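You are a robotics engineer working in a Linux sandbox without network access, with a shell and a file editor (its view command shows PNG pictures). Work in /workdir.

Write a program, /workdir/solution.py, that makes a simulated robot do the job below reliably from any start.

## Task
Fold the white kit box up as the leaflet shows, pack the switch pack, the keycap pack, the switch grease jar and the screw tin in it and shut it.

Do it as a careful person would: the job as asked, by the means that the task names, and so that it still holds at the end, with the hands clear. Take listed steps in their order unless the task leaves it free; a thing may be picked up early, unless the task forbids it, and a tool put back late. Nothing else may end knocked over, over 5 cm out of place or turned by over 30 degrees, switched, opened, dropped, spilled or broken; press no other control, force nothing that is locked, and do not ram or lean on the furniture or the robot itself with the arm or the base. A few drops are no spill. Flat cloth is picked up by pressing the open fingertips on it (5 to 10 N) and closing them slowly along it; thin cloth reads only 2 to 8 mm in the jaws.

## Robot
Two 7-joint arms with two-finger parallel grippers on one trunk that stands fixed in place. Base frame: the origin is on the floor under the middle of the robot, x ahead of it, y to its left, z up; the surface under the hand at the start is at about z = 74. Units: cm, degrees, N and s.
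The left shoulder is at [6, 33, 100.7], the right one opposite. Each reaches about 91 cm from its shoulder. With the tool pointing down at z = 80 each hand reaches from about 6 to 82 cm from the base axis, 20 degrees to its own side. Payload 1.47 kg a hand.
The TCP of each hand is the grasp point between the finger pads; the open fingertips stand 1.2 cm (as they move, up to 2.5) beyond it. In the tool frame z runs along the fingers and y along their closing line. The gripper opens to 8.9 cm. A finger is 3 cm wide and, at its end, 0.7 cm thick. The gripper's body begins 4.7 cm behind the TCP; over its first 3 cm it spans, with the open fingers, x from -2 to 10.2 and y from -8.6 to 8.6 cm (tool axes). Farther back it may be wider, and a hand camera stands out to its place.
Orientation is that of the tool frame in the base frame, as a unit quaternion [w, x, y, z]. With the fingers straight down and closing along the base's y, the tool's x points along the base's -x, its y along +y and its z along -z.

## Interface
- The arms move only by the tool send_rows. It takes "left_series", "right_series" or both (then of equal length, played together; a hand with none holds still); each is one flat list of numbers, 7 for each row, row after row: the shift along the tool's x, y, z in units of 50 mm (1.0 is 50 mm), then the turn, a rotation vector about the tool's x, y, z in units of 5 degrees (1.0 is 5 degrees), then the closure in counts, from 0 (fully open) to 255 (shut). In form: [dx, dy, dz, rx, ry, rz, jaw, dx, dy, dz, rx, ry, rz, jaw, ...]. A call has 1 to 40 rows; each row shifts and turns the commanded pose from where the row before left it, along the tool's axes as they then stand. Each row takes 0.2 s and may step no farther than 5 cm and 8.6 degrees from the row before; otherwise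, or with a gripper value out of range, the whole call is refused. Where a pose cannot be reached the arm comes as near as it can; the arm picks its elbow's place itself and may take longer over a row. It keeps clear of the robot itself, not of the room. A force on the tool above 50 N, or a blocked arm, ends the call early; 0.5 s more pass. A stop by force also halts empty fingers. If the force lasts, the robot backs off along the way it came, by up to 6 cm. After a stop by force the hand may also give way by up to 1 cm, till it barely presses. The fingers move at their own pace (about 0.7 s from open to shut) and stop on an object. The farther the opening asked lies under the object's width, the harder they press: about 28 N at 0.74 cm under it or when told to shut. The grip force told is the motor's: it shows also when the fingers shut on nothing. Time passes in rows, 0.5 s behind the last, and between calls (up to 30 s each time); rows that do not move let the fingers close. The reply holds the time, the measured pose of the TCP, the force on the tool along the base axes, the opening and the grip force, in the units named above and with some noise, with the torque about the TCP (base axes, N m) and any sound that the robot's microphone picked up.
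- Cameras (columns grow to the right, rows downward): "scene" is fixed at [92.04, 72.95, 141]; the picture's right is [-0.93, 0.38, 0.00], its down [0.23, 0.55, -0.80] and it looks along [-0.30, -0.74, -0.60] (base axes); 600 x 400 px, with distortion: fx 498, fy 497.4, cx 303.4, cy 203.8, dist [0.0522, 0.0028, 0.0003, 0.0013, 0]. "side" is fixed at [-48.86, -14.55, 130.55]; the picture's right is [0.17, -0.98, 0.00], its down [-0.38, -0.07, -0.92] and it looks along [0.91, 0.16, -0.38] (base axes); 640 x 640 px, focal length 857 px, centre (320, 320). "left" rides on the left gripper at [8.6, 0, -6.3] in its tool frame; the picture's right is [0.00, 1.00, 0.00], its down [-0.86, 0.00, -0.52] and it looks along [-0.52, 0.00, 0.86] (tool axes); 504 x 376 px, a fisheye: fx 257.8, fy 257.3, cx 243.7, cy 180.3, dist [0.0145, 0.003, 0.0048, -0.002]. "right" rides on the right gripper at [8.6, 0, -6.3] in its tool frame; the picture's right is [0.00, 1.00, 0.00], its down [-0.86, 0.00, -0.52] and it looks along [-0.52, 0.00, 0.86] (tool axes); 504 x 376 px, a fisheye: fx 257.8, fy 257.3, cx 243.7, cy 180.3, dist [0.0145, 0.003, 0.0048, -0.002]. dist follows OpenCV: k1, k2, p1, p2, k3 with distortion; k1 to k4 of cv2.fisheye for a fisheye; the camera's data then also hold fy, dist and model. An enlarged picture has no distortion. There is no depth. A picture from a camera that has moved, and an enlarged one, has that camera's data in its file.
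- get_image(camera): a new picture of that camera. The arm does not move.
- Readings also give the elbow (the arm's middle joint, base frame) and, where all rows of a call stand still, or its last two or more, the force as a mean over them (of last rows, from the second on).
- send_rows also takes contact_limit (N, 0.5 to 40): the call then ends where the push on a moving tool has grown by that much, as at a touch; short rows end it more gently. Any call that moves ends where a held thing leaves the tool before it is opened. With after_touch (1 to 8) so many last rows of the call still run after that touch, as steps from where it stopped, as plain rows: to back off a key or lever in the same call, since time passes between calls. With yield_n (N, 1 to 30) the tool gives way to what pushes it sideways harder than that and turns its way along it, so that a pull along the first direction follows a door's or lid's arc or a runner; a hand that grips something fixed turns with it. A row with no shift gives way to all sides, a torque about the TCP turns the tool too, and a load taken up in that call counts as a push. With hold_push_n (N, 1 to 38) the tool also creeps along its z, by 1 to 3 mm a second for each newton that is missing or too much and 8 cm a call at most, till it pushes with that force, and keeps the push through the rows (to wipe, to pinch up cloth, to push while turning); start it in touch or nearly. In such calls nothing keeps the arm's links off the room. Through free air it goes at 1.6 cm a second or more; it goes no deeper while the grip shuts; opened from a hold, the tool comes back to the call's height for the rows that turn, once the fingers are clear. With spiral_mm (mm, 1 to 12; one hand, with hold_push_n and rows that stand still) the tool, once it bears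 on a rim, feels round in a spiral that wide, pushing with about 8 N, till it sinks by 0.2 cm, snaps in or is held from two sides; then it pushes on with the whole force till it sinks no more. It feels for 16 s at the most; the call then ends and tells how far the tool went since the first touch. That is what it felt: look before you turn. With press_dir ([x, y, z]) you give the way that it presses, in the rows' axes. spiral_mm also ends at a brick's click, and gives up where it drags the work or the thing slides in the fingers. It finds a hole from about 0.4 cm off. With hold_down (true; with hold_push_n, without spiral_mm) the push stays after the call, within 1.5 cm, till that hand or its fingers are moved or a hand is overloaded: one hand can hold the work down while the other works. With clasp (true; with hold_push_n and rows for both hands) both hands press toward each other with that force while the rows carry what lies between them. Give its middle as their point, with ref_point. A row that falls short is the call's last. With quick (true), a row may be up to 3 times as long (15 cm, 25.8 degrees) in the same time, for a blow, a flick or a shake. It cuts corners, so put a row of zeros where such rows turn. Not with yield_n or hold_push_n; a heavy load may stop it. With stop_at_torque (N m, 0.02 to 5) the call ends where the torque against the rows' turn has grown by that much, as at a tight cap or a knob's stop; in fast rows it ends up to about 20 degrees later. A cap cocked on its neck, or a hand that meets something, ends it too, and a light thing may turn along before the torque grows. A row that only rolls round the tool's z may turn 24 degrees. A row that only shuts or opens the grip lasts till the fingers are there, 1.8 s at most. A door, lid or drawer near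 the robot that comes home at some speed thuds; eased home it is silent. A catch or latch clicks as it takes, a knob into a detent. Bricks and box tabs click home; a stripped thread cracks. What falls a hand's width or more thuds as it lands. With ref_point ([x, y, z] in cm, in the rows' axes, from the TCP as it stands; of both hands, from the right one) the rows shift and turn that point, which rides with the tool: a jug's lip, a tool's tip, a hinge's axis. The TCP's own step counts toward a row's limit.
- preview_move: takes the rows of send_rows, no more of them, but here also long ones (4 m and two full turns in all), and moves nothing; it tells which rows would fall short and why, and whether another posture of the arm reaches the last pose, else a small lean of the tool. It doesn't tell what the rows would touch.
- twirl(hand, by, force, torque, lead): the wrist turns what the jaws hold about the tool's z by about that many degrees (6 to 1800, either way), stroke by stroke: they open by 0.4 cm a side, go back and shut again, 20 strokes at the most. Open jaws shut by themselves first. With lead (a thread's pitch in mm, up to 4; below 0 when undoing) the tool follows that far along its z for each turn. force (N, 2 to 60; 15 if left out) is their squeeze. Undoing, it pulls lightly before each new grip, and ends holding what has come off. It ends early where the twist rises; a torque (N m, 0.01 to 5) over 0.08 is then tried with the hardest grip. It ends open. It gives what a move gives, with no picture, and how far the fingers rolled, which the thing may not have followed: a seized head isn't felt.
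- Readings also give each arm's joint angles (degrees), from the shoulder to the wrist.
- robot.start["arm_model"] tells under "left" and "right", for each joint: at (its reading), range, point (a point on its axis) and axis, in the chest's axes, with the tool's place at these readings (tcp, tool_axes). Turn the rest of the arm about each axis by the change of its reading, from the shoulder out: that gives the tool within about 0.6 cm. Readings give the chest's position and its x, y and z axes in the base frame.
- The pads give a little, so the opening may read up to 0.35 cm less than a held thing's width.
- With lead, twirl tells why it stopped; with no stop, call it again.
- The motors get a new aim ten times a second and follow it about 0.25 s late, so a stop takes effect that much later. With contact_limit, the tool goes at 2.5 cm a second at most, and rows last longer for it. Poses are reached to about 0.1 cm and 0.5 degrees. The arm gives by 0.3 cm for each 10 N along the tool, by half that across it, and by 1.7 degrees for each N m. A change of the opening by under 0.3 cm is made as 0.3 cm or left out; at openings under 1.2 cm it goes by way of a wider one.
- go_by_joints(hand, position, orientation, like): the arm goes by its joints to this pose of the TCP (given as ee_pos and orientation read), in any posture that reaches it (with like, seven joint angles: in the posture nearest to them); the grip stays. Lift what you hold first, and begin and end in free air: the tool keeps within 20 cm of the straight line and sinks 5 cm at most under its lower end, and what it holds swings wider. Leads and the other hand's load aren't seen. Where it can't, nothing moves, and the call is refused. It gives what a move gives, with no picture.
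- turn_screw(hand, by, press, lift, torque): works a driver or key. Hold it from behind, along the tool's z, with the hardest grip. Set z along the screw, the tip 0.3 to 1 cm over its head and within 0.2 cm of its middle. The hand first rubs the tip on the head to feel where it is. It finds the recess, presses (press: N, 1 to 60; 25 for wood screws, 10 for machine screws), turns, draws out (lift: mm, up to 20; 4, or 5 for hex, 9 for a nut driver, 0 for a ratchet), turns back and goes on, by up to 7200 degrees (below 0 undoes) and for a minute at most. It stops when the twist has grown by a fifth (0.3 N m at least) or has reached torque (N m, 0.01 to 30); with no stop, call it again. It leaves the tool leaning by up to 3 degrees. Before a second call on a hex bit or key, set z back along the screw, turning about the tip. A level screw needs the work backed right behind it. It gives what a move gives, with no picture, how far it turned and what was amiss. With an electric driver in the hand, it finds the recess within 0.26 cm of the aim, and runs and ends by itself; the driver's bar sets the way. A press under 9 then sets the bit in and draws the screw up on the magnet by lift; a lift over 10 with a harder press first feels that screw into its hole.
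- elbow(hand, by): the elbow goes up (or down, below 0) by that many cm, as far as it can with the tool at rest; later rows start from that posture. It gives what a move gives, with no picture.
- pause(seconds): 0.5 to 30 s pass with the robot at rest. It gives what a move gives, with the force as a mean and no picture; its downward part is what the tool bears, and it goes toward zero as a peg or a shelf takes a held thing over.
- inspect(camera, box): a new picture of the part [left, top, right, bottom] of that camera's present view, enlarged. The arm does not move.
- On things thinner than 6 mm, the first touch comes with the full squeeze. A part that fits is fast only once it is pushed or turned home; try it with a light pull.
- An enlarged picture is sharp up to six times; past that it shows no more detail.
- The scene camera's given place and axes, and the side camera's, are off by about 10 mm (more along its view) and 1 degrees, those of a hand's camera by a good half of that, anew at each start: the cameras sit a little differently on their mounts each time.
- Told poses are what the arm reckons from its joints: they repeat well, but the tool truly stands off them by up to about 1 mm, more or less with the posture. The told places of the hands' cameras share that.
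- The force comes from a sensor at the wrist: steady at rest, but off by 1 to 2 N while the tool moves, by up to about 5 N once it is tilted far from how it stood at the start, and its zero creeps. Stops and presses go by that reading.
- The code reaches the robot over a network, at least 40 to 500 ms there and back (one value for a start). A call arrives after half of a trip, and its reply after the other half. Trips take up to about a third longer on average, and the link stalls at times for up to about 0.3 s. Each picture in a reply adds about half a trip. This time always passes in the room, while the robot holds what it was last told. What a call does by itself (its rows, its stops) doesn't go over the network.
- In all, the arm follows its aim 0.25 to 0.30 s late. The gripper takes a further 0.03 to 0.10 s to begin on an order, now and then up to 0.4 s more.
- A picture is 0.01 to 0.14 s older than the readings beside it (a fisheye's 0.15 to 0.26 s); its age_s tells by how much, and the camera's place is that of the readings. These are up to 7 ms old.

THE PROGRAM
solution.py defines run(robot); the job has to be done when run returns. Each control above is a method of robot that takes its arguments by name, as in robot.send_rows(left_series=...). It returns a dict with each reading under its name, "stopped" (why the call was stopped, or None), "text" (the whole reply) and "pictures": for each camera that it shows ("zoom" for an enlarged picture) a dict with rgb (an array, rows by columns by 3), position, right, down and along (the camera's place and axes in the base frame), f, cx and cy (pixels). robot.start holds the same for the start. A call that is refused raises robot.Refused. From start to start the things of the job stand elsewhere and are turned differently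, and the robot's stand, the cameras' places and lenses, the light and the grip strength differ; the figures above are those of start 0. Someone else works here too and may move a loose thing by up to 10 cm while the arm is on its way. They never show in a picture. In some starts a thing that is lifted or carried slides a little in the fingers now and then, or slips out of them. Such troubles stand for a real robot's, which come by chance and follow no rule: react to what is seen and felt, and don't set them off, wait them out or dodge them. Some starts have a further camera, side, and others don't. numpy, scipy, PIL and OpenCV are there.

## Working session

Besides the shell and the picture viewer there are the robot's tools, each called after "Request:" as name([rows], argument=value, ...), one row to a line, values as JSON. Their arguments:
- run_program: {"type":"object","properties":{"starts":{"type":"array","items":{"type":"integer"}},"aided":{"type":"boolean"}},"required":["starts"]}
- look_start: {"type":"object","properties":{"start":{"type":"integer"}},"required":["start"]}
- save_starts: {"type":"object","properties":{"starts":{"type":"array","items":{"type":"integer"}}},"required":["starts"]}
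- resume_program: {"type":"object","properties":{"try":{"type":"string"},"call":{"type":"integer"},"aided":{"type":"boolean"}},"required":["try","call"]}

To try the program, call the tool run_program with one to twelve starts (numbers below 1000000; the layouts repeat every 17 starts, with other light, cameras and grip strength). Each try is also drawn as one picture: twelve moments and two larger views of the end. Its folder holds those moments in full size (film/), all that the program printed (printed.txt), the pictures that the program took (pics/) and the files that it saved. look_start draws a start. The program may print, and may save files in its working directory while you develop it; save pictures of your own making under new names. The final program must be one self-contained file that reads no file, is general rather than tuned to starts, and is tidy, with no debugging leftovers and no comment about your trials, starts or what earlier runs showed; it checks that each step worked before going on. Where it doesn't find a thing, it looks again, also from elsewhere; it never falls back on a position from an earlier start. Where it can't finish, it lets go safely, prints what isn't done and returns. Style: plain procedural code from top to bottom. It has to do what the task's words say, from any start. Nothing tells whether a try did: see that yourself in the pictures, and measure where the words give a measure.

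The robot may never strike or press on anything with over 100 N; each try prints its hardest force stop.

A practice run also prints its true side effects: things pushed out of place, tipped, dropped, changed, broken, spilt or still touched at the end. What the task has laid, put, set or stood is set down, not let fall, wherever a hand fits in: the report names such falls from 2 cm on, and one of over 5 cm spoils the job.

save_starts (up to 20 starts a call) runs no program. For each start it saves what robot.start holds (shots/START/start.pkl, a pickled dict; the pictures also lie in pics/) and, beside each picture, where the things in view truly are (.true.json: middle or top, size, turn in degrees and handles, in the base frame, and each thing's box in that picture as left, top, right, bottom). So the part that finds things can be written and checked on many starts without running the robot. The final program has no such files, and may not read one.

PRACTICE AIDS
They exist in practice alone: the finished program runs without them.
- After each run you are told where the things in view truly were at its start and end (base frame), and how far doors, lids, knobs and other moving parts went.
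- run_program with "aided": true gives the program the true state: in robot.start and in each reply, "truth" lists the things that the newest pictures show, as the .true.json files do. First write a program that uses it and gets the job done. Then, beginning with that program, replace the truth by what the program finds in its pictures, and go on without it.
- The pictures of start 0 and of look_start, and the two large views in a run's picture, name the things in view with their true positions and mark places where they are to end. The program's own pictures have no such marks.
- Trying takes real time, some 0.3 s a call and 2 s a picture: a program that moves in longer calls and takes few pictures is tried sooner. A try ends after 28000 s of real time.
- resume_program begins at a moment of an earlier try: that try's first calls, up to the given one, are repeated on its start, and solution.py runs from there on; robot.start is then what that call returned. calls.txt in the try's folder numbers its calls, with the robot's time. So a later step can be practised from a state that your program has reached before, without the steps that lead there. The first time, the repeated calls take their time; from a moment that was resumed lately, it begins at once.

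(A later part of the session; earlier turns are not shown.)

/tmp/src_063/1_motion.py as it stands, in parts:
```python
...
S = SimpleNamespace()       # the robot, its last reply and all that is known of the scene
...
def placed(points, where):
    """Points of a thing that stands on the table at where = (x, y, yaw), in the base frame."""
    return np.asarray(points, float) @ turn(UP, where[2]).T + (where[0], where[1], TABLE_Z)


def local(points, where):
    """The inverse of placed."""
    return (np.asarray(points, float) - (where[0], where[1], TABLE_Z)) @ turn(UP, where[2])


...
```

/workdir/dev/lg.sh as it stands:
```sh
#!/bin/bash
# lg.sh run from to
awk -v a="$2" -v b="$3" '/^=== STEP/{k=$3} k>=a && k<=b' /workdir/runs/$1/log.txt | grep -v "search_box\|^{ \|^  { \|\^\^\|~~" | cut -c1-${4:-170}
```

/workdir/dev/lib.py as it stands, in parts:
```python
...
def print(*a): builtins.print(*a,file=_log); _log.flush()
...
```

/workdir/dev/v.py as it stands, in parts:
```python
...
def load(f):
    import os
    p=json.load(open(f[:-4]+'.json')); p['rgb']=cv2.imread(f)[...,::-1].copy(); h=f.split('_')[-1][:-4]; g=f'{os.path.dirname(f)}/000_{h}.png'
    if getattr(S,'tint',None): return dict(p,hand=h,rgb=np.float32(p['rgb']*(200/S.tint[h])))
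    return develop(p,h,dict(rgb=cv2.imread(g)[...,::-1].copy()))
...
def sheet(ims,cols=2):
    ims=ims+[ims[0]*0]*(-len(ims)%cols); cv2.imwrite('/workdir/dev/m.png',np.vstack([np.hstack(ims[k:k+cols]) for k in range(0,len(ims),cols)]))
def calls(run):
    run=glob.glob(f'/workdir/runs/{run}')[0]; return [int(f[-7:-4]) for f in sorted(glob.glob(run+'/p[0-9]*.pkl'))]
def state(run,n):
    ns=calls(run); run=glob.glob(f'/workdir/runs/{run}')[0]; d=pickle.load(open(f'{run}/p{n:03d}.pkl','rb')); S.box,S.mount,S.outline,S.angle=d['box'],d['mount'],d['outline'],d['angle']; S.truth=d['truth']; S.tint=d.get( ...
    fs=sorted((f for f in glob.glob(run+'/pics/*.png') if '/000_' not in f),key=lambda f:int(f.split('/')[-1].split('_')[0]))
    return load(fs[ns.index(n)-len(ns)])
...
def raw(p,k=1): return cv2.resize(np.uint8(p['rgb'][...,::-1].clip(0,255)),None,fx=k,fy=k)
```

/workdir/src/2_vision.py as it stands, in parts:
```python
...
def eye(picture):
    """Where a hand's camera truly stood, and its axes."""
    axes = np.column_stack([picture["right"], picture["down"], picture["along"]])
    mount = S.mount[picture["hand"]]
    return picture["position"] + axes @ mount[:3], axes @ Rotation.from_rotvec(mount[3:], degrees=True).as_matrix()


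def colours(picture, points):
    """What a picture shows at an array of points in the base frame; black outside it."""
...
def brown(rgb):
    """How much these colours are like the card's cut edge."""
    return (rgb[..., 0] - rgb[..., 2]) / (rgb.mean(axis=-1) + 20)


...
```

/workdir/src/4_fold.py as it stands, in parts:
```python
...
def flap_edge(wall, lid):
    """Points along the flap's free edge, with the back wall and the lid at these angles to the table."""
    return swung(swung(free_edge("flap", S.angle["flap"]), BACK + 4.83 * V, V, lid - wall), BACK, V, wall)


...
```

```bash
cd /workdir; dev/lg.sh 064_start1 1 1 200 | tail -42; echo; dev/lg.sh 064_start13 1 3 200 | tail -90
```

```text
  . 90 r 16 tip [16.13 -5.99  1.29] F [ 0.2  -0.09 -0.2 ] w 0.0 rbe=-35 rfe=94 rs=94
  . 91 r 1 tip [16.12 -5.97  1.33] F [0. 0. 0.] w 0.0 rbe=-35 rfe=94 rs=94
  . 92 r 31 tip [ 5.47 -5.01  1.48] F [ -2.21 -13.7    2.9 ] w 0.0 rbe=-35 rfe=94 rs=94
  . 93 r 10 tip [ 5.55 -9.53  1.44] F [ 0.02  0.14 -0.2 ] w 0.0 rbe~-35 rfe=94 rs=94
  . 94 r 2 tip [ 5.54 -9.53  7.5 ] F [0.02 0.14 0.  ] w 0.0 rbe~-35 rfe=94 rs=94
  . 95 r 2 tip [ 7.89 -8.69 12.4 ] F [ 0.2  -0.09 -0.3 ] w 0.0 rbe~-35 rfe=94 rs=94
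  . 96 r 1 tip [ 7.8 -8.6 12.4] F [-0.13  0.16  0.  ] w 0.0 rbe~-35 rfe=94 rs=94
  angle 97 0 | rbe~-35 rfe=94 rs=94
  angle 97 0 | rbe~-35 rfe=94 rs=94
} fold_ear right right front ear 1 -> False call 97 t 176.8 rbe~-35 rfe=94 rs=94
  fit 101 [[1, 18]] [  59.1   -15.34 -122.64] err(0.19,0.01,1.6)
  fit 101 [[28, 31]] [  59.02  -15.53 -121.14] err(-0.01,-0.03,0.1)
  bear left tip [-4.41  0.11  0.54] F [ 1.32  0.33 23.3 ] q [31.5, 56.0, 5.9, 68.6, 11.2, 48.0, 85.6]
  fit 108 [[25, 32]] [  59.03  -15.48 -121.19] err(0.03,-0.01,0.2)
} hold left 28 ->  call 108 t 196.6 rbe~-35 rfe=94 rs=94
  . 109 r 16 tip [16.27 -6.04  1.29] F [-0.05  0.09  0.  ] w 0.0 rbe=-35 rfe=94 rs=94
  . 110 r 1 tip [16.12 -6.01  1.33] F [ 0.03  0.14 -0.1 ] w 0.0 rbe=-35 rfe=94 rs=94
  . 111 r 32 tip [ 5.57 -5.01  1.29] F [ -1.61 -16.86   4.6 ] w 0.0 rbe=-35 rfe=94 rs=94
  . 112 r 10 tip [ 5.58 -9.53  1.28] F [-0.36  0.02  0.  ] w 0.0 rbe~-35 rfe=94 rs=94
  . 113 r 2 tip [ 5.62 -9.54  7.33] F [ 0.   0.  -0.2] w 0.0 rbe~-35 rfe=94 rs=94
  . 114 r 2 tip [ 7.77 -8.7  12.35] F [-0.19  0.12 -0.2 ] w 0.0 rbe~-35 rfe=94 rs=94
  . 115 r 1 tip [ 7.77 -8.7  12.36] F [-0.14  0.03  0.  ] w 0.0 rbe~-35 rfe=94 rs=94
  angle 116 0 | rbe~-35 rfe=94 rs=94
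  angle 116 0 | rbe~-35 rfe=94 rs=94
} fold_ear right right front ear 2 -> False call 116 t 213.8 rbe~-35 rfe=94 rs=94
  fit 120 [[9, 25]] [  60.14  -16.02 -114.09] err(0.09,-0.01,0.1)
  >> 121 ['stopped in row 5 (right hand): the force on the tool passed its limit at 53 N (the readings are from after the stop); the commanded pose is now the measured one']
 while_held
    hold(other(hand), *grip)
  File "solution.py", line 1344, in g
    try: r=f(*a,**k)
  File "solution.py", line 592, in hold
    hover(other(hand), *S.lookout[other(hand)])
  File "solution.py", line 516, in hover
    travel(hand, goal, point[2] + TIP)
  File "solution.py", line 258, in travel
    why = move(hand, [start, start] + route(hand, start, above) + down + [goal[:2]], 4.9, 8.5, **options)
  File "solution.py", line 195, in move
    raise Stuck(f"the {hand} hand ran into something")
<run_path>.Stuck: the right hand ran into something

END {'calls': 121, 'pics': 19} t 221.2 real 387 rbe~-35 rfe=94 rs=94

    . 134 l 18 tip [-17.02  -0.05   0.89] F [ 0.06 -0.54 -0.3 ] w 0.0 rbe=66 rfe=68 rs=89
    . 135 l 1 tip [-16.93   0.     0.89] F [ 0.23 -0.44 -0.4 ] w 0.0 rbe=66 rfe=68 rs=89
    . 136 l 11 tip [-16.94  -0.01   0.1 ] F [ 0.05 -0.31 -0.3 ] w 0.0 rbe=66 rfe=68 rs=89
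    . 137 l 2 tip [-16.95  -0.01   0.1 ] F [0.66 0.46 2.9 ] w 0.0 rbe=66 rfe=68 rs=89
    . 138 l 19 tip [-16.28  -0.1    0.13] F [-10.42  -0.18   4.9 ] w 0.0 rbe=66 rfe=68 rs=89
    . 139 l 17 tip [-13.98  -0.29   3.63] F [-4.34 -0.14  2.  ] w 0.0 ls=60 rbe=66 rfe=68 rs=89
    . 140 l 5 tip [-16.97  -0.1    1.78] F [ 0.54 -0.17 -0.1 ] w 0.0 ls=27 rbe=66 rfe=68 rs=89
  } prise left 0 -> True call 140 t 277.2 ls=27 rbe=66 rfe=68 rs=89
    . 141 l 1 tip [-17.39  -0.05   0.48] F [ 0.41 -0.35 -0.1 ] w 0.0 ls=27 rbe=66 rfe=68 rs=89
    . 142 l 25 tip [-8.78 -0.13  2.85] F [-5.9 -2.1  4. ] w 0.0 lbe=-4 lfe=-4 ls=137 rbe=66 rfe=68 rs=89
    . 143 l 13 tip [-8.3   0.03  2.52] F [-3.87 -2.95  4.2 ] w 0.0 lbe=-28 lfe=-29 ls=146 rbe=66 rfe=68 rs=89
    . 144 l 8 tip [-13.79  -0.15   2.55] F [ 0.46 -0.44  0.  ] w 0.0 lbe=-15 lfe=-15 ls=80 rbe=66 rfe=68 rs=89
  } overbend left ->  call 144 t 288.7 lbe=-15 lfe=-15 ls=80 rbe=66 rfe=68 rs=89
  angle 147 81 | lbe=-15 lfe=-15 ls=80 rbe=66 rfe=68 rs=89
} crease left left side 0 -> False call 147 t 291.1 lbe=-15 lfe=-15 ls=80 rbe=66 rfe=68 rs=89
  fit 156 [[20, 32], [19, 23]] [  39.46  -15.65 -117.77] err(0.08,-0.03,-0.2)
  bear right tip [4.49 0.01 0.65] F [-4.15  1.88 24.8 ] q [10.2, -0.9, 11.0, 159.0, 44.8, 19.2, 96.9]
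  fit 162 [[19, 26]] [  39.44  -15.68 -117.91] err(0.04,-0.03,-0.1)
} hold right 28 ->  call 162 t 314.6 lbe~-15 lfe=-15 ls=80 rbe=66 rfe=68 rs=89
    . 165 l 5 tip [-17.3    0.05   0.46] F [ 0.36 -0.26 -0.1 ] w 0.0 lbe=-15 lfe=-15 ls=80 rbe=66 rfe=68 rs=89
    . 166 l 25 tip [-8.61 -0.01  2.78] F [-3.27  0.2   1.2 ] w 0.0 lbe=-16 lfe=-16 ls=141 rbe=66 rfe=68 rs=89
    . 167 l 13 tip [-8.21  0.02  2.38] F [-4.49 -1.35  3.5 ] w 0.0 lbe=-39 lfe=-39 ls=148 rbe=66 rfe=68 rs=89
    . 168 l 8 tip [-13.71  -0.07   2.63] F [ 0.36 -0.04 -0.3 ] w 0.0 lbe=-20 lfe=-20 ls=84 rbe=66 rfe=68 rs=89
  } overbend left ->  call 168 t 331.4 lbe=-20 lfe=-20 ls=84 rbe=66 rfe=68 rs=89
  angle 171 84 | lbe=-20 lfe=-20 ls=84 rbe=66 rfe=68 rs=89
} crease left left side 1 -> True call 171 t 333.7 lbe=-20 lfe=-20 ls=84 rbe=66 rfe=68 rs=89
  . 172 l 10 tip [-15.92  -6.13   1.12] F [ 0.18 -0.13 -0.3 ] w 0.0 lbe=-20 lfe=-20 ls=84 rbe=66 rfe=68 rs=89
  . 173 l 1 tip [-16.11  -5.98   1.41] F [ 0.23 -0.44 -0.4 ] w 0.0 lbe=-20 lfe=-20 ls=84 rbe=66 rfe=68 rs=89
  . 174 l 31 tip [-5.55 -4.92  1.22] F [ -0.61 -15.58   4.  ] w 0.0 lbe=-20 lfe=94 ls=94 rbe=66 rfe=68 rs=89
  . 175 l 10 tip [-5.62 -9.42  1.32] F [ 0.19 -0.35 -0.6 ] w 0.0 lbe~-20 lfe=94 ls=94 rbe=66 rfe=68 rs=89
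  . 176 l 2 tip [-5.6 -9.5  7.3] F [ 0.68 -0.66 -0.5 ] w 0.0 lbe~-20 lfe=94 ls=94 rbe=66 rfe=68 rs=89
  . 177 l 2 tip [-7.84 -8.63 12.28] F [ 0.45 -0.21 -0.7 ] w 0.0 lbe~-20 lfe=94 ls=94 rbe=66 rfe=68 rs=89
  . 178 l 1 tip [-7.82 -8.62 12.28] F [ 0.27 -0.08 -0.6 ] w 0.0 lbe~-20 lfe=94 ls=94 rbe=66 rfe=68 rs=89
  angle 179 0 | lbe~-20 lfe=94 ls=94 rbe=66 rfe=68 rs=89
  angle 179 0 | lbe~-20 lfe=94 ls=94 rbe=66 rfe=68 rs=89
} fold_ear left left front ear 0 -> False call 179 t 349.8 lbe~-20 lfe=94 ls=94 rbe=66 rfe=68 rs=89
  fit 187 [[3, 5], [1, 7]] [  40.01  -16.91 -119.4 ] err(-0.46,0.18,-6.6)
  fit 187 [[29, 34], [19, 18]] [  40.46  -16.49 -125.55] err(0.12,0.01,-0.4)
  bear right tip [ 4.53 -0.06  0.64] F [-4.45  2.1  25.1 ] q [10.1, -1.1, 11.7, 159.9, 47.5, 16.2, 102.9]
  fit 194 [[20, 24]] [  40.38  -16.48 -125.61] err(0.08,0.09,-0.4)
} hold right 28 ->  call 194 t 373.9 lbe~-20 lfe=94 ls=94 rbe=66 rfe=68 rs=89
  . 195 l 15 tip [-16.15  -6.09   1.35] F [ 0.36  0.01 -0.4 ] w 0.0 lbe=-20 lfe=94 ls=94 rbe=66 rfe=68 rs=89
  . 196 l 31 tip [-5.68 -4.88  1.16] F [ -0.22 -16.38   4.8 ] w 0.0 lbe=-20 lfe=94 ls=94 rbe=66 rfe=68 rs=89
  . 197 l 10 tip [-5.57 -9.49  1.42] F [ 0.31 -0.27 -0.5 ] w 0.0 lbe~-20 lfe=94 ls=94 rbe=66 rfe=68 rs=89
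  . 198 l 2 tip [-5.59 -9.5   7.44] F [ 0.06 -0.08 -0.4 ] w 0.0 lbe~-20 lfe=94 ls=94 rbe=66 rfe=68 rs=89
  . 199 l 2 tip [-7.8  -8.66 12.43] F [ 0.15 -0.38 -0.6 ] w 0.0 lbe~-20 lfe=94 ls=94 rbe=66 rfe=68 rs=89
  . 200 l 1 tip [-7.78 -8.66 12.38] F [ 0.15 -0.38 -0.7 ] w 0.0 lbe~-20 lfe=94 ls=94 rbe=66 rfe=68 rs=89
  angle 201 0 | lbe~-20 lfe=94 ls=94 rbe=66 rfe=68 rs=89
  angle 201 0 | lbe~-20 lfe=94 ls=94 rbe=66 rfe=68 rs=89
} fold_ear left left front ear 1 -> False call 201 t 390.3 lbe~-20 lfe=94 ls=94 rbe=66 rfe=68 rs=89
  fit 209 [[1, 21], [0, 13]] [  41.31  -17.41 -131.52] err(0.15,0.12,-1.5)
  fit 209 [[22, 29], [20, 16]] [  41.33  -17.5  -133.27] err(0.09,0.05,0.3)
  bear right tip [ 4.55 -0.04  0.62] F [-4.49  1.27 25.9 ] q [9.8, -1.1, 12.4, 160.6, 51.2, 13.6, 106.9]
  fit 216 [[20, 22]] [  41.22  -17.51 -133.34] err(0.00,0.12,0.3)
} hold right 28 ->  call 216 t 414.4 lbe~-20 lfe=94 ls=94 rbe=66 rfe=68 rs=89
  . 217 l 15 tip [-16.16  -6.09   1.28] F [ 0.35 -0.22 -0.6 ] w 0.0 lbe=-20 lfe=94 ls=94 rbe=66 rfe=68 rs=89
  . 218 l 32 tip [-5.77 -4.66  1.23] F [ -0.38 -17.11   6.5 ] w 0.0 lbe=-20 lfe=94 ls=94 rbe=66 rfe=68 rs=89
  . 219 l 10 tip [-5.55 -9.49  1.43] F [ 0.63 -0.23 -0.4 ] w 0.0 lbe~-20 lfe=94 ls=94 rbe=66 rfe=68 rs=89
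  . 220 l 2 tip [-5.54 -9.52  7.34] F [ 0.42 -0.3  -0.9 ] w 0.0 lbe~-20 lfe=94 ls=94 rbe=66 rfe=68 rs=89
  . 221 l 2 tip [-7.78 -8.64 12.35] F [ 0.14 -0.15 -0.8 ] w 0.0 lbe~-20 lfe=94 ls=94 rbe=66 rfe=68 rs=89
  . 222 l 1 tip [-7.75 -8.61 12.36] F [ 0.35 -0.08 -0.6 ] w 0.0 lbe~-20 lfe=94 ls=94 rbe=66 rfe=68 rs=89
  angle 223 0 | lbe~-20 lfe=94 ls=94 rbe=66 rfe=68 rs=89
  angle 223 0 | lbe~-20 lfe=94 ls=94 rbe=66 rfe=68 rs=89
} fold_ear left left front ear 2 -> False call 223 t 430.9 lbe~-20 lfe=94 ls=94 rbe=66 rfe=68 rs=89
  fit 230 [[0, 4], [3, 1]] [  40.85  -18.96 -127.47] err(-0.88,0.90,-14.5)
  fit 230 [[17, 20], [20, 14]] [  42.1   -18.76 -141.75] err(0.03,0.04,-0.2)
  bear right tip [ 4.47 -0.03  0.62] F [-4.57 -0.47 27.7 ] q [11.1, -1.1, 11.0, 161.0, 52.1, 11.6, 113.9]
  fit 237 [[20, 16]] [  42.01  -18.75 -141.83] err(-0.04,0.09,-0.2)
} hold right 28 ->  call 237 t 454.1 lbe~-20 lfe=94 ls=94 rbe=66 rfe=68 rs=89
  . 238 l 15 tip [-16.23  -5.95   1.4 ] F [ 0.52 -0.15 -0.8 ] w 0.0 lbe=-20 lfe=94 ls=94 rbe=66 rfe=68 rs=89
  . 239 l 1 tip [-16.12  -5.96   1.3 ] F [ 0.45 -0.23 -0.6 ] w 0.0 lbe=-20 lfe=94 ls=94 rbe=66 rfe=68 rs=89
  . 240 l 32 tip [-5.89 -4.62  1.28] F [  1.03 -19.53   6.4 ] w 0.0 lbe=-20 lfe=94 ls=94 rbe=66 rfe=68 rs=89
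  . 241 l 10 tip [-5.51 -9.48  1.37] F [ 0.74 -0.2  -0.6 ] w 0.0 lbe~-20 lfe=94 ls=94 rbe=66 rfe=68 rs=89
  . 242 l 2 tip [-5.52 -9.57  7.28] F [ 0.52 -0.15 -0.9 ] w 0.0 lbe~-20 lfe=94 ls=94 rbe=66 rfe=68 rs=89
  . 243 l 2 tip [-7.73 -8.68 12.32] F [ 0.13 -0.48 -1.  ] w 0.0 lbe~-20 lfe=94 ls=94 rbe=66 rfe=68 rs=89
  . 244 l 1 tip [-7.73 -8.64 12.35] F [ 0.8  -0.12 -0.7 ] w 0.0 lbe~-20 lfe=94 ls=94 rbe=66 rfe=68 rs=89
  angle 245 0 | lbe~-20 lfe=94 ls=94 rbe=66 rfe=68 rs=89
  angle 245 0 | lbe~-20 lfe=94 ls=94 rbe=66 rfe=68 rs=89
} fold_ear left left front ear 3 -> False call 245 t 471.5 lbe~-20 lfe=94 ls=94 rbe=66 rfe=68 rs=89
Traceback (most recent call last):
  File "solution.py", line 1369, in run
    exec(name+'()' if name.isidentifier() else name,globals())
  File "<string>", line 1, in <module>
  File "solution.py", line 951, in fold_left_side
    while_held(on_base(1), *side_and_ears("left"))
  File "solution.py", line 633, in while_held
    raise Stuck(f"the {name} did not stay as it was folded")
<run_path>.Stuck: the left front ear did not stay as it was folded

END {'calls': 247, 'pics': 40} t 475.9 real 765 lbe~-20 lfe=94 ls=94 rbe=66 rfe=68 rs=89
```

```bash
cd /workdir; dev/lg.sh 064_start4 6 8 220 | sed 's/fw[=~][0-9-]* iw[=~][0-9-]* //; s/lfe[=~][0-9-]* //; s/rfe[=~][0-9-]* //; s/wt[=~][0-9-]*//; s/[lr]s[=~][0-9-]* //g' | tail -75
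```

```text
  . 378 r 1 tip [ 9.71 12.89  9.06] F [ 0.25 -0.58 -0.2 ] w 2.99 bw=34 lbe=90 llw~89 lf~74 rbe=90 rlw=88 
  . 379 r 2 tip [ 9.93 11.   14.76] F [ 0.17 -0.65 -0.4 ] w 2.99 bw=34 lbe=90 llw~89 lf~74 rbe=90 rlw=88 
  . 380 r 1 tip [ 9.86 10.9  14.74] F [ 0.46 -0.53 -0.4 ] w 0.0 bw=34 lbe=90 llw~89 lf~74 rbe=90 rlw=88 
  . 381 r 18 tip [ 1.95 27.01 17.96] F [ 0.25 -0.58 -0.2 ] w 0.0 bw=34 lbe=90 llw~89 lf=74 rbe=90 rlw~88 
  . 382 r 1 tip [ 1.95 27.   17.97] F [ 0.17 -0.65 -0.2 ] w 0.0 bw=34 lbe=90 llw~89 lf=74 rbe=90 rlw~88 
  angle 383 0 | bw=34 lbe=90 llw~89 lf=74 rbe=90 rlw~88 
} raise_lid right back wall 0 -> False call 383 t 795.2 bw=34 lbe=90 llw~89 lf=74 rbe=90 rlw~88 
  fit 391 [[26, 11], [28, 35]] [  34.71   -7.55 -131.19] err(-0.04,-0.19,0.2)
  bear left tip [-4.53 -0.13  0.61] F [ 1.5  3.3 23.2] q [46.2, 19.1, 0.7, 131.6, 32.8, 24.1, 65.2]
  fit 396 [[28, 12]] [  34.8    -7.6  -131.48] err(-0.02,-0.29,0.5)
} hold left 28 ->  call 396 t 818.5 bw=34 lbe=90 llw~89 lf~74 rbe=90 rlw~88 
  . 397 r 1 tip [20.12 18.99 16.99] F [ 0.24 -0.58 -0.4 ] w 2.99 bw=34 lbe=90 llw~89 lf~74 rbe=90 rlw~88 
  . 398 r 16 tip [ 9.9  19.9   6.13] F [0.69 3.92 2.1 ] w 3.12 bw=20 lbe=90 llw~89 lf=112 rbe~90 rlw=87 
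  . 399 r 1 tip [ 9.89 19.71  5.92] F [0.83 4.98 2.7 ] w 3.12 bw=20 lbe=90 llw~89 lf=117 rbe~90 rlw=84 
  . 400 r 4 tip [ 9.98 16.96  1.25] F [5.25 1.14 1.8 ] w 2.97 bw=1 lbe=90 llw~89 l=-2 lf=127 rbe~90 rlw=76 
  . 401 r 1 tip [ 9.69 16.79  1.26] F [-2.28 -1.19  0.  ] w 0.29 bw=2 lbe=90 llw~89 l=-2 lf=75 rbe~90 rlw=88 
  . 402 r 40 tip [ 9.88 12.52  8.75] F [ 2.94 -1.68 -1.5 ] w 0.33 bw=47 lbe=90 llw~89 lf~75 rbe=90 rlw=88 
  . 403 r 1 tip [ 9.85 12.53  8.76] F [ 1.91 -1.12 -1.8 ] w 0.29 bw=47 lbe=90 llw~89 lf~75 rbe=90 rlw=88 
  . 404 r 1 tip [ 9.77 12.54  8.85] F [ 0.52 -0.74 -0.1 ] w 2.99 bw=35 lbe=90 llw~89 lf~75 rbe=90 rlw=88 
  . 405 r 2 tip [ 9.97 10.63 14.62] F [ 0.24 -0.58 -0.3 ] w 2.99 bw=35 lbe=90 llw~89 lf~75 rbe=90 rlw=88 
  . 406 r 1 tip [ 9.94 10.69 14.61] F [ 0.39 -0.59 -0.1 ] w 0.0 bw=35 lbe=90 llw~89 lf~75 rbe=90 rlw=88 
  . 407 r 18 tip [ 2.   26.67 17.73] F [ 0.3 -0.8 -0.5] w 0.0 bw=35 lbe=90 llw~89 lf=75 rbe=90 rlw~88 
  . 408 r 1 tip [ 1.96 27.   17.98] F [ 0.08 -0.86 -0.4 ] w 0.0 bw=35 lbe=90 llw~89 lf=75 rbe=90 rlw~88 
  . 409 r 1 tip [ 1.95 26.99 17.97] F [ 0.24 -0.72 -0.4 ] w 0.0 bw=35 lbe=90 llw~89 lf=75 rbe=90 rlw~88 
  angle 410 0 | bw=35 lbe=90 llw~89 lf=75 rbe=90 rlw~88 
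} raise_lid right back wall 1 -> False call 410 t 848.0 bw=35 lbe=90 llw~89 lf=75 rbe=90 rlw~88 
  fit 418 [[25, 11], [30, 35]] [  34.62   -7.4  -131.89] err(0.00,-0.16,-0.1)
  bear left tip [-4.55  0.05  0.6 ] F [ 1.43  2.9  23.1 ] q [44.2, 19.3, 2.3, 131.2, 31.0, 24.4, 65.5]
  fit 424 [[30, 12]] [  34.67   -7.4  -131.64] err(0.03,-0.19,-0.4)
} hold left 28 ->  call 424 t 872.4 bw=35 lbe=90 llw~89 lf~75 rbe=90 rlw~88 
  . 425 r 1 tip [19.77 19.39 16.97] F [ 0.24 -0.72 -0.1 ] w 2.99 bw=35 lbe=90 llw~89 lf~75 rbe=90 rlw~88 
  . 426 r 16 tip [ 9.82 20.    6.14] F [0.88 4.55 2.1 ] w 3.12 bw=21 lbe=90 llw~89 lf=111 rbe~90 rlw=88 
  . 427 r 1 tip [ 9.88 19.66  5.89] F [-0.47  5.62  2.5 ] w 3.17 bw=21 lbe=90 llw~89 lf=119 rbe~90 rlw=81 
  . 428 r 4 tip [ 9.96 16.83  1.25] F [3.82 1.28 0.5 ] w 2.99 bw=2 lbe=90 llw~89 l=-1 lf=126 rbe~90 rlw=69 
  . 429 r 1 tip [ 9.73 16.8   1.29] F [-2.71 -0.42  0.5 ] w 0.33 bw=2 lbe=90 llw~89 l=-2 lf=76 rbe~90 rlw=88 
  . 430 r 40 tip [ 9.98 12.51  8.75] F [ 1.44 -2.2  -2.8 ] w 0.33 bw=46 lbe=90 llw~89 l=1 lf=76 rbe~90 rlw=87 
  . 431 r 1 tip [ 9.92 12.51  8.79] F [ 2.73 -0.5  -1.3 ] w 0.33 bw=47 lbe=90 llw~89 lf=76 rbe~90 rlw=87 
  . 432 r 1 tip [ 9.92 12.47  8.84] F [ 0.24 -0.72  0.1 ] w 2.99 bw=36 lbe=90 llw~89 lf~76 rbe=90 rlw=87 
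  . 433 r 2 tip [10.02 10.64 14.57] F [ 0.39 -0.73  0.1 ] w 2.99 bw=36 lbe=90 llw~89 lf~76 rbe=90 rlw=87 
  . 434 r 1 tip [10.07 10.59 14.59] F [ 0.39 -0.73  0.1 ] w 0.0 bw=36 lbe=90 llw~89 lf~76 rbe=90 rlw=87 
  . 435 r 18 tip [ 2.09 26.61 17.67] F [ 0.46 -0.66 -0.2 ] w 0.0 bw=36 lbe=90 llw~89 lf=76 rbe=90 rlw~87 
  . 436 r 1 tip [ 2.01 27.02 18.06] F [ 0.32 -0.65 -0.1 ] w 0.0 bw=36 lbe=90 llw~89 lf=76 rbe=90 rlw~87 
  . 437 r 1 tip [ 2.01 27.02 18.04] F [ 0.32 -0.65 -0.2 ] w 0.0 bw=36 lbe=90 llw~89 lf=76 rbe=90 rlw~87 
  angle 438 0 | bw=36 lbe=90 llw~89 lf=76 rbe=90 rlw~87 
} raise_lid right back wall 2 -> False call 438 t 902.1 bw=36 lbe=90 llw~89 lf=76 rbe=90 rlw~87 
  fit 446 [[25, 12], [29, 34]] [  34.46   -7.21 -132.62] err(-0.04,-0.12,-0.4)
  bear left tip [-4.49 -0.1   0.6 ] F [ 2.03  2.82 25.  ] q [42.7, 18.8, 4.0, 132.3, 31.3, 23.6, 64.3]
  fit 451 [[26, 11]] [  34.57   -7.26 -133.06] err(-0.00,-0.24,0.1)
} hold left 28 ->  call 451 t 925.4 bw=36 lbe=90 llw~89 lf~76 rbe=90 rlw~87 
  . 452 r 1 tip [19.79 19.47 17.02] F [ 0.11 -0.71  0.  ] w 2.99 bw=36 lbe=90 llw~89 lf~76 rbe=90 rlw~87 
  . 453 r 16 tip [ 9.85 20.05  6.12] F [0.08 5.23 2.8 ] w 3.12 bw=22 lbe=90 llw~89 lf=110 rbe~90 rlw=87 
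  . 454 r 1 tip [ 9.8  19.74  5.99] F [-1.62  7.07  3.4 ] w 3.19 bw=22 lbe=90 llw~89 lf=117 rbe~90 rlw=84 
  . 455 r 4 tip [10.   16.87  1.31] F [4.14 0.96 2.3 ] w 3.04 bw=1 lbe=90 llw~89 l=-1 lf=127 rbe~90 rlw=72 
  . 456 r 1 tip [ 9.86 16.8   1.29] F [-0.85  1.8   0.4 ] w 0.33 bw=1 lbe=90 llw~89 lf=76 rbe~90 rlw=88 
  . 457 r 40 tip [ 9.99 12.44  8.81] F [2.93 0.8  2.  ] w 0.33 bw=44 lbe=90 llw~89 l=4 lf=76 rbe~90 rlw=87 
  . 458 r 1 tip [ 9.97 12.42  8.85] F [2.44 0.89 1.7 ] w 0.33 bw=44 lbe=90 llw~89 l=4 lf=76 rbe~90 rlw=87 
  . 459 r 1 tip [ 9.85 12.4   8.87] F [-0.1  -0.63  0.  ] w 2.99 bw=37 lbe=90 llw~89 l=1 lf~76 rbe=90 rlw=87 
  . 460 r 2 tip [10.06 10.57 14.51] F [ 0.26 -0.58 -0.2 ] w 2.99 bw=37 lbe=90 llw~89 l~1 lf=76 rbe~90 rlw=87 
  . 461 r 1 tip [10.07 10.55 14.53] F [ 0.04 -0.64  0.  ] w 0.0 bw=37 lbe=90 llw~89 l~1 lf=76 rbe~90 rlw=87 
  . 462 r 18 tip [ 2.08 26.53 17.67] F [-0.1  -0.63  0.  ] w 0.0 bw=37 lbe=90 llw~89 l~1 lf=76 rbe=90 rlw~87 
  . 463 r 1 tip [ 1.9  27.03 18.03] F [ 0.12 -0.57 -0.3 ] w 0.0 bw=37 lbe=90 llw~89 l~1 lf=76 rbe=90 rlw~87 
  . 464 r 1 tip [ 1.9  27.01 18.02] F [ 0.12 -0.57 -0.1 ] w 0.0 bw=37 lbe=90 llw~89 l~1 lf=76 rbe=90 rlw~87 
  angle 465 0 | bw=37 lbe=90 llw~89 l~1 lf=76 rbe=90 rlw~87 
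} raise_lid right back wall 3 -> False call 465 t 955.2 bw=37 lbe=90 llw~89 l~1 lf=76 rbe=90 rlw~87 
Traceback (most recent call last):
  File "solution.py", line 1369, in run
    exec(name+'()' if name.isidentifier() else name,globals())
  File "<string>", line 1, in <module>
  File "solution.py", line 970, in fold_back_wall
    while_held(on_base(-1), (press_ear, "right", "right back ear"), (raise_lid, "right", "back wall"))
  File "solution.py", line 633, in while_held
    raise Stuck(f"the {name} did not stay as it was folded")
<run_path>.Stuck: the back wall did not stay as it was folded

END {'calls': 467, 'pics': 67} t 959.9 real 1862 bw=37 lbe=90 llw=89 l~1 lf~76 rbe=90 rlw~87 
```

```bash
cd /workdir; cat > /tmp/h.py <<'E'
exec(open('/workdir/dev/v.py').read())
ims=[]
def mark(im,p,pts,col,k=1.5):
    pos,ax=eye(p); d=(placed(pts,S.box)-pos)@ax
    r=np.hypot(d[:,0],d[:,1]); a=np.arctan2(r,d[:,2]); s=a*np.polyval([*p['dist'][::-1],1],a*a)/r
    for q in (np.c_[p['cx']+p['f']*d[:,0]*s,p['cy']+p['fy']*d[:,1]*s]+.5)*k: cv2.circle(im,tuple(int(x) for x in q),1,col,-1)
p=state('064_start4',383); im=raw(p,1.5); mark(im,p,flap_edge(34,34),(0,0,255)); ims.append(im); print(S.angle)
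n=[c for c in calls('064_start6')]; print(n)
E
python3 /tmp/h.py; grep -n "raise_lid\|angle" runs/064_start6/log.txt | cut -c1-120 | tail -22; grep "fold_ear\|l 2[0-9] \|r 2[0-9] " runs/064_start6/log.txt | cut -c1-110 | tail -14
```

```text
{'right side': 90, 'left side': 90, 'right wing': 88, 'left wing': 90, 'flap': 76}
[3, 6, 10, 17, 21, 24, 34, 52, 57, 62, 74, 85, 95, 102, 114, 119, 123, 130, 134, 136, 138, 143, 156, 162, 164, 170, 179, 187, 194, 202, 204, 206, 208, 214, 244, 246, 252, 260, 267, 269, 274, 288, 292, 296, 302, 315, 320, 324, 330, 343, 349, 353, 358, 366, 378, 383, 386, 389, 393, 401, 406, 410, 417, 423, 426, 430, 434, 441, 447, 450, 454, 458, 465, 471, 475, 479, 484, 487, 491, 498, 504, 508, 511, 513, 519, 534]
75:  angle 85 82 | rbe~-16 rfe=68 rs=81
76:  angle 85 66 | rbe~-16 rfe=68 rs=81
89:  angle 95 84 | rbe=66 rfe=68 rs=84
90:  angle 95 68 | rbe=66 rfe=68 rs=84
122:  angle 156 81 | lbe=-14 lfe=-14 ls=80 rbe=66 rfe=68 rs=84
136:  angle 179 84 | lbe=-16 lfe=-16 ls=84 rbe=66 rfe=68 rs=84
146:  angle 187 85 | lbe~-16 lfe=70 ls=83 rbe=66 rfe=67 rs=84
147:  angle 187 70 | lbe~-16 lfe=70 ls=83 rbe=66 rfe=67 rs=84
156:  angle 194 83 | lbe=68 lfe=70 ls=82 rbe=66 rfe=67 rs=84
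157:  angle 194 66 | lbe=68 lfe=70 ls=82 rbe=66 rfe=67 rs=84
206:  angle 260 90 | fw=90 iw=98 lbe=90 lfe=90 ls=90 rbe=66 rfe=90 rs=90 wt=81
207:  angle 260 88 | fw=90 iw=98 lbe=90 lfe=90 ls=90 rbe=66 rfe=90 rs=90 wt=81
231:  angle 288 87 | fw~90 iw=98 lbe=90 lfe~90 ls=90 rbe=66 rfe~90 rlw=85 rs=90 wt~81
253:  angle 315 89 | fw~90 iw~98 lbe=90 lfe~90 llw=89 ls=90 rbe=66 rfe=90 rlw=85 rs=90 wt~81
275:  angle 343 75 | fw~90 iw=98 lbe=90 lfe~90 llw=89 ls=90 lf=74 rbe=66 rfe~90 rlw=85 rs=90 wt~81
291:  angle 366 90 | fw=90 iw=98 lbe=90 lfe=90 llw~89 ls=90 lf~74 rbe=89 rfe=90 rlw~85 rs=90 wt=81
292:  angle 366 90 | fw=90 iw=98 lbe=90 lfe=90 llw~89 ls=90 lf~74 rbe=89 rfe=90 rlw~85 rs=90 wt=81
294:{ raise_lid right back wall 0 call 366 t 769.8
306:  angle 378 33 | bw=33 fw=90 iw=98 lbe=90 lfe=90 llw~89 ls=90 lf=74 rbe=89 rfe=90 rlw~85 rs~90 wt=81
307:} raise_lid right back wall 0 -> True call 378 t 798.0 bw=33 fw=90 iw=98 lbe=90 lfe=90 llw~89 ls=90 lf=74 rbe=89 rfe
482:  angle 534 10.05 | bw=87 fw=90 iw=98 lbe=89 lfe=90 llw=89 ls~90 l=92 lf=88 rbe~89 rfe~90 rlw=88 rs~90 wt=81
483:  angle 534 9.95 | bw=87 fw=90 iw=98 lbe=89 lfe=90 llw=89 ls~90 l=92 lf=88 rbe~89 rfe~90 rlw=88 rs~90 wt=81
} fold_ear left left back ear 0 60 170 80 -> True call 260 t 549.1 fw=90 iw=98 lbe=90 lfe=90 ls=90 rbe=66 rfe=
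    . 283 r 24 tip [ 9.09 17.63  2.01] F [3.44 0.56 1.3 ] w 0.0 fw~90 iw=98 lbe=90 lfe~90 ls=90 rbe=66 rfe~90 
    . 310 r 24 tip [-9.02 17.76  1.73] F [-2.13  0.01  2.2 ] w 0.0 fw~90 iw~98 lbe=90 lfe~90 llw=147 ls=90 rbe
    . 331 r 21 tip [ 0.06 28.18  0.88] F [-0.08  0.21 -0.1 ] w 0.0 fw~90 iw=98 lbe=90 lfe~90 llw=89 ls=90 rbe=
    . 334 r 21 tip [ 0.03 27.64  0.03] F [ 3.2  13.59  5.7 ] w 0.0 fw~90 iw=98 lbe=90 lfe~90 llw=89 ls=90 rbe=
    . 338 r 24 tip [ 0.01 21.64  2.2 ] F [-0.27  4.38  1.2 ] w 0.0 fw~90 iw=98 lbe=90 lfe~90 llw=89 ls=90 lf=1
{ fold_ear right right back ear 0 60 170 80 call 358 t 753.7
  . 361 r 21 tip [7.91 2.92 1.36] F [-0.86  0.09 -0.3 ] w 0.0 fw=90 iw=98 lbe=90 lfe=90 llw~89 ls=90 lf~74 rbe
} fold_ear right right back ear 0 60 170 80 -> True call 366 t 769.8 fw=90 iw=98 lbe=90 lfe=90 llw~89 ls=90 lf
  . 368 r 20 tip [10.01 19.6   5.86] F [-0.34  0.83  0.5 ] w 3.0 fw=90 iw=98 lbe=90 lfe=90 llw~89 ls=90 lf=74 
      . 419 l 22 tip [-5.4   0.21  0.44] F [ 0.54 -0.75  0.7 ] w 3.59 
      . 443 l 22 tip [-0.65  0.97 -0.01] F [ 0.92 -1.22  0.9 ] w 6.08 
      . 467 l 22 tip [ 5.04 -1.9   0.58] F [ 0.76 -0.95  0.7 ] w 3.16 
      . 500 l 22 tip [5.25 2.43 0.46] F [ 0.83 -1.02  1.  ] w 3.73 
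```

View /workdir/runs/064_start1/film.png

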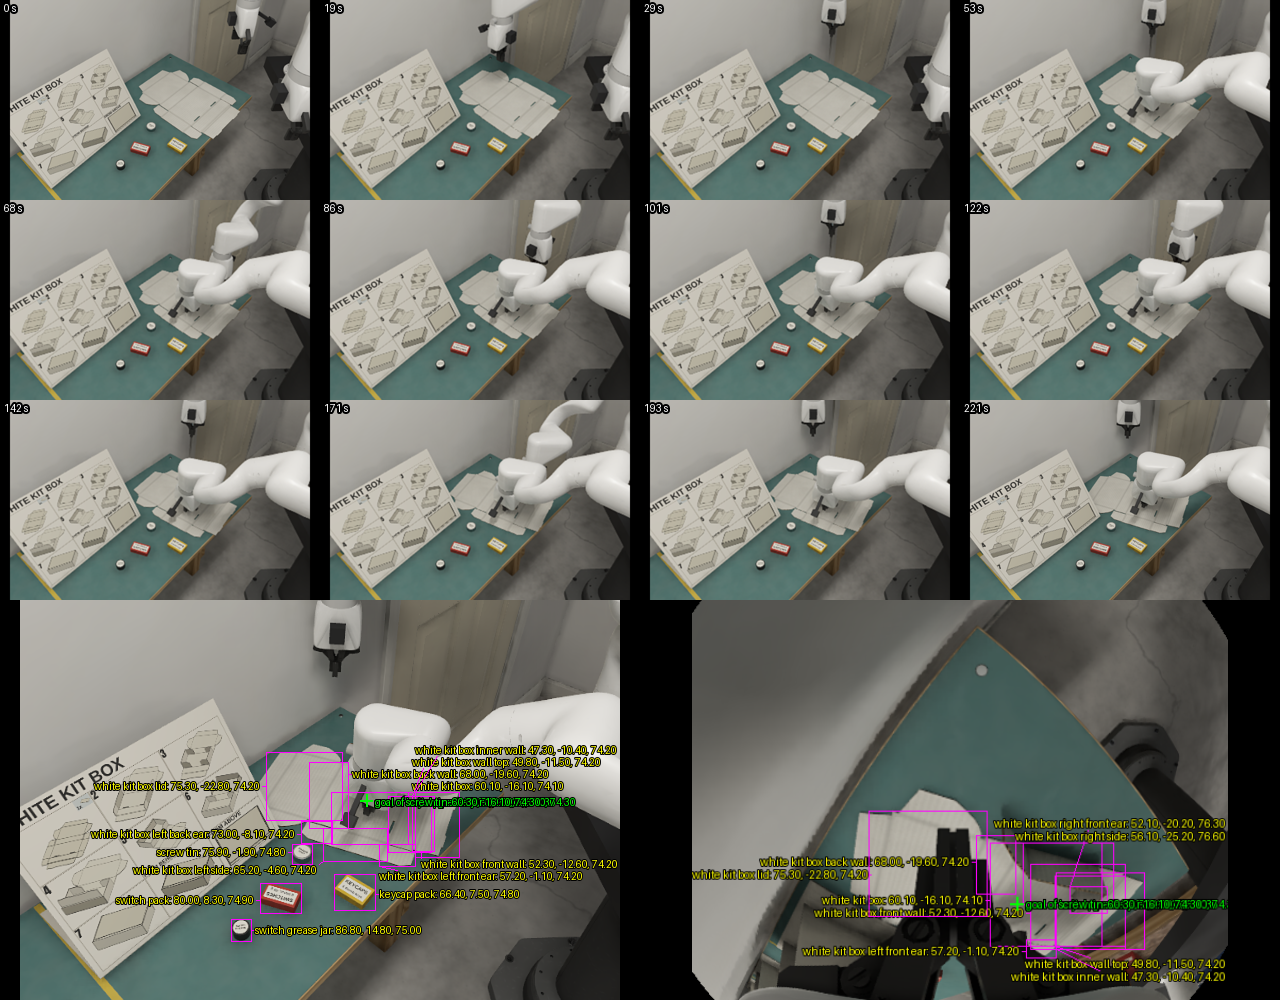

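```bash
cd /workdir; cat > /tmp/h.py <<'E'
exec(open('/workdir/dev/v.py').read())
def mark(im,p,pts,col,k=1.5):
    pos,ax=eye(p); d=(placed(pts,S.box)-pos)@ax
    r=np.hypot(d[:,0],d[:,1]); a=np.arctan2(r,d[:,2]); s=a*np.polyval([*p['dist'][::-1],1],a*a)/r
    for q in (np.c_[p['cx']+p['f']*d[:,0]*s,p['cy']+p['fy']*d[:,1]*s]+.5)*k: cv2.circle(im,tuple(int(x) for x in q),1,col,-1)
ims=[]
for r,n,a in (('064_start4',383,34),('064_start6',378,33)):
    p=state(r,n); im=raw(p,1.5); mark(im,p,flap_edge(a,a),(0,0,255)); ims.append(im)
    ang=range(20,50); rgb=colours(p,placed([flap_edge(a,a) for a in ang],S.box)); print(np.median(cv2.dilate(brown(rgb),np.ones((3,1))),axis=1))
sheet(ims)
for r in ('064_start1','064_start13','064_start4','064_start6'):
    d=pickle.load(open(f'/workdir/runs/{r}/state1.pkl','rb')); print(r,d['table'],d['depth'],'box in table',local(placed((0,0,0),d['box']),d['table']),d['box'][2]-d['table'][2],'lookout',local(placed((20,19,0),d['box']),d['table']),'work',local(placed([(0,0,0),(20,19,0),(2,27,0)],d['work']),d['table'])[:,:2].tolist(),d['work'][2]-d['table'][2])
    if r=='064_start1': print(local(placed((20,19,0),(60.1,-16.1,-114)),d['table']),local(placed((20,19,0),(59,-15.5,-121)),d['table']))
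E
python3 /tmp/h.py; cat dev/tables.json | head -c 900
```

```text
[-0.26 -0.25 -0.25 -0.23 -0.01  0.01  0.01  0.01  0.01  0.01  0.01  0.01  0.01  0.11  0.12  0.12  0.03  0.    0.    0.    0.03  0.03  0.02  0.02  0.02  0.01  0.02  0.02  0.02  0.01]
[-0.22 -0.21 -0.13  0.01  0.03  0.03  0.03  0.02  0.03  0.03  0.03  0.03  0.23  0.23  0.23  0.    0.01  0.02  0.03  0.06  0.04  0.04  0.03  0.03  0.04  0.05  0.04  0.04  0.02  0.02]
064_start1 [  31.39  -18.08 -135.  ] 48.08326125023042 box in table [-21.21  15.2    0.  ] -0.0645614042878151 lookout [-1.19 34.18  0.  ] work [[-14.999999999999996, 9.0], [2.9043971052800437, 29.98648527735026], [-15.833224717490095, 36.06114810147868]] 6.0
[-9.84 43.81  0.  ] [-6.54 40.98  0.  ]
064_start13 [ 30.66 -40.23 -90.  ] 47.5000008411596 box in table [-22.5  12.5   0. ] 10.616165161132812 lookout [-6.34 34.86  0.  ] work [[-24.500000000000007, 9.0], [2.0789115501104525, 16.386573008601793], [-10.058372619063105, 31.90064188161925]] -28.0
064_start4 [  16.92  -11.39 -135.  ] 48.08326182327977 box in table [-19.8   19.45   0.  ] -2.799314498901367 lookout [ 1.11 37.45  0.  ] work [[-15.499999999999998, 9.999999999999998], [3.125908004058101, 30.34884642981917], [-15.388296690571735, 37.0737423045035]] 4.0
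064_start6 [  17.4   -18.67 -134.7 ] 47.75681923850665 box in table [-23.67  10.37   0.  ] -10.872188568115234 lookout [-0.44 25.26  0.  ] work [[-19.49999999999999, 9.499999999999995], [1.7766540063348597, 27.05858748005415], [-15.62144710838897, 36.29471640952699]] -4.0
{"0": [-134.5, [23.438248625755538, -12.300588420489413]], "1": [-135.5, [31.59365501899515, -18.09599834335562]], "2": [-134.5, [28.41697915218792, -15.445972398303791]], "3": [-135.0, [20.099999999999998, -21.1]], "4": [-135.5, [18.434633421881475, -10.685417041639143]], "5": [-135.0, [28.299999999999994, -22.3]], "6": [-133.5, [17.701714389056185, -19.38664609595732]], "7": [-135.5, [21.24629369690916, -14.958132774614901]], "8": [-135.5, [22.177523408005484, -27.846427349089794]], "9": [-135.0, [27.900000000000002, -15.100000000000001]], "10": [-135.0, [27.900000000000002, -13.7]], "11": [-134.5, [19.954139328773138, -8.192830508968829]], "12": [-134.5, [23.778953733654284, -11.81179746444085]], "13": [-89.5, [30.53321795249769, -40.242995375562444]], "14": [-135.0, [28.300000000000004, -14.3]], "15": [-135.0, [26.099999999999998, -16.500000000000007]], "16": [-135.5, [21.60776086501
```

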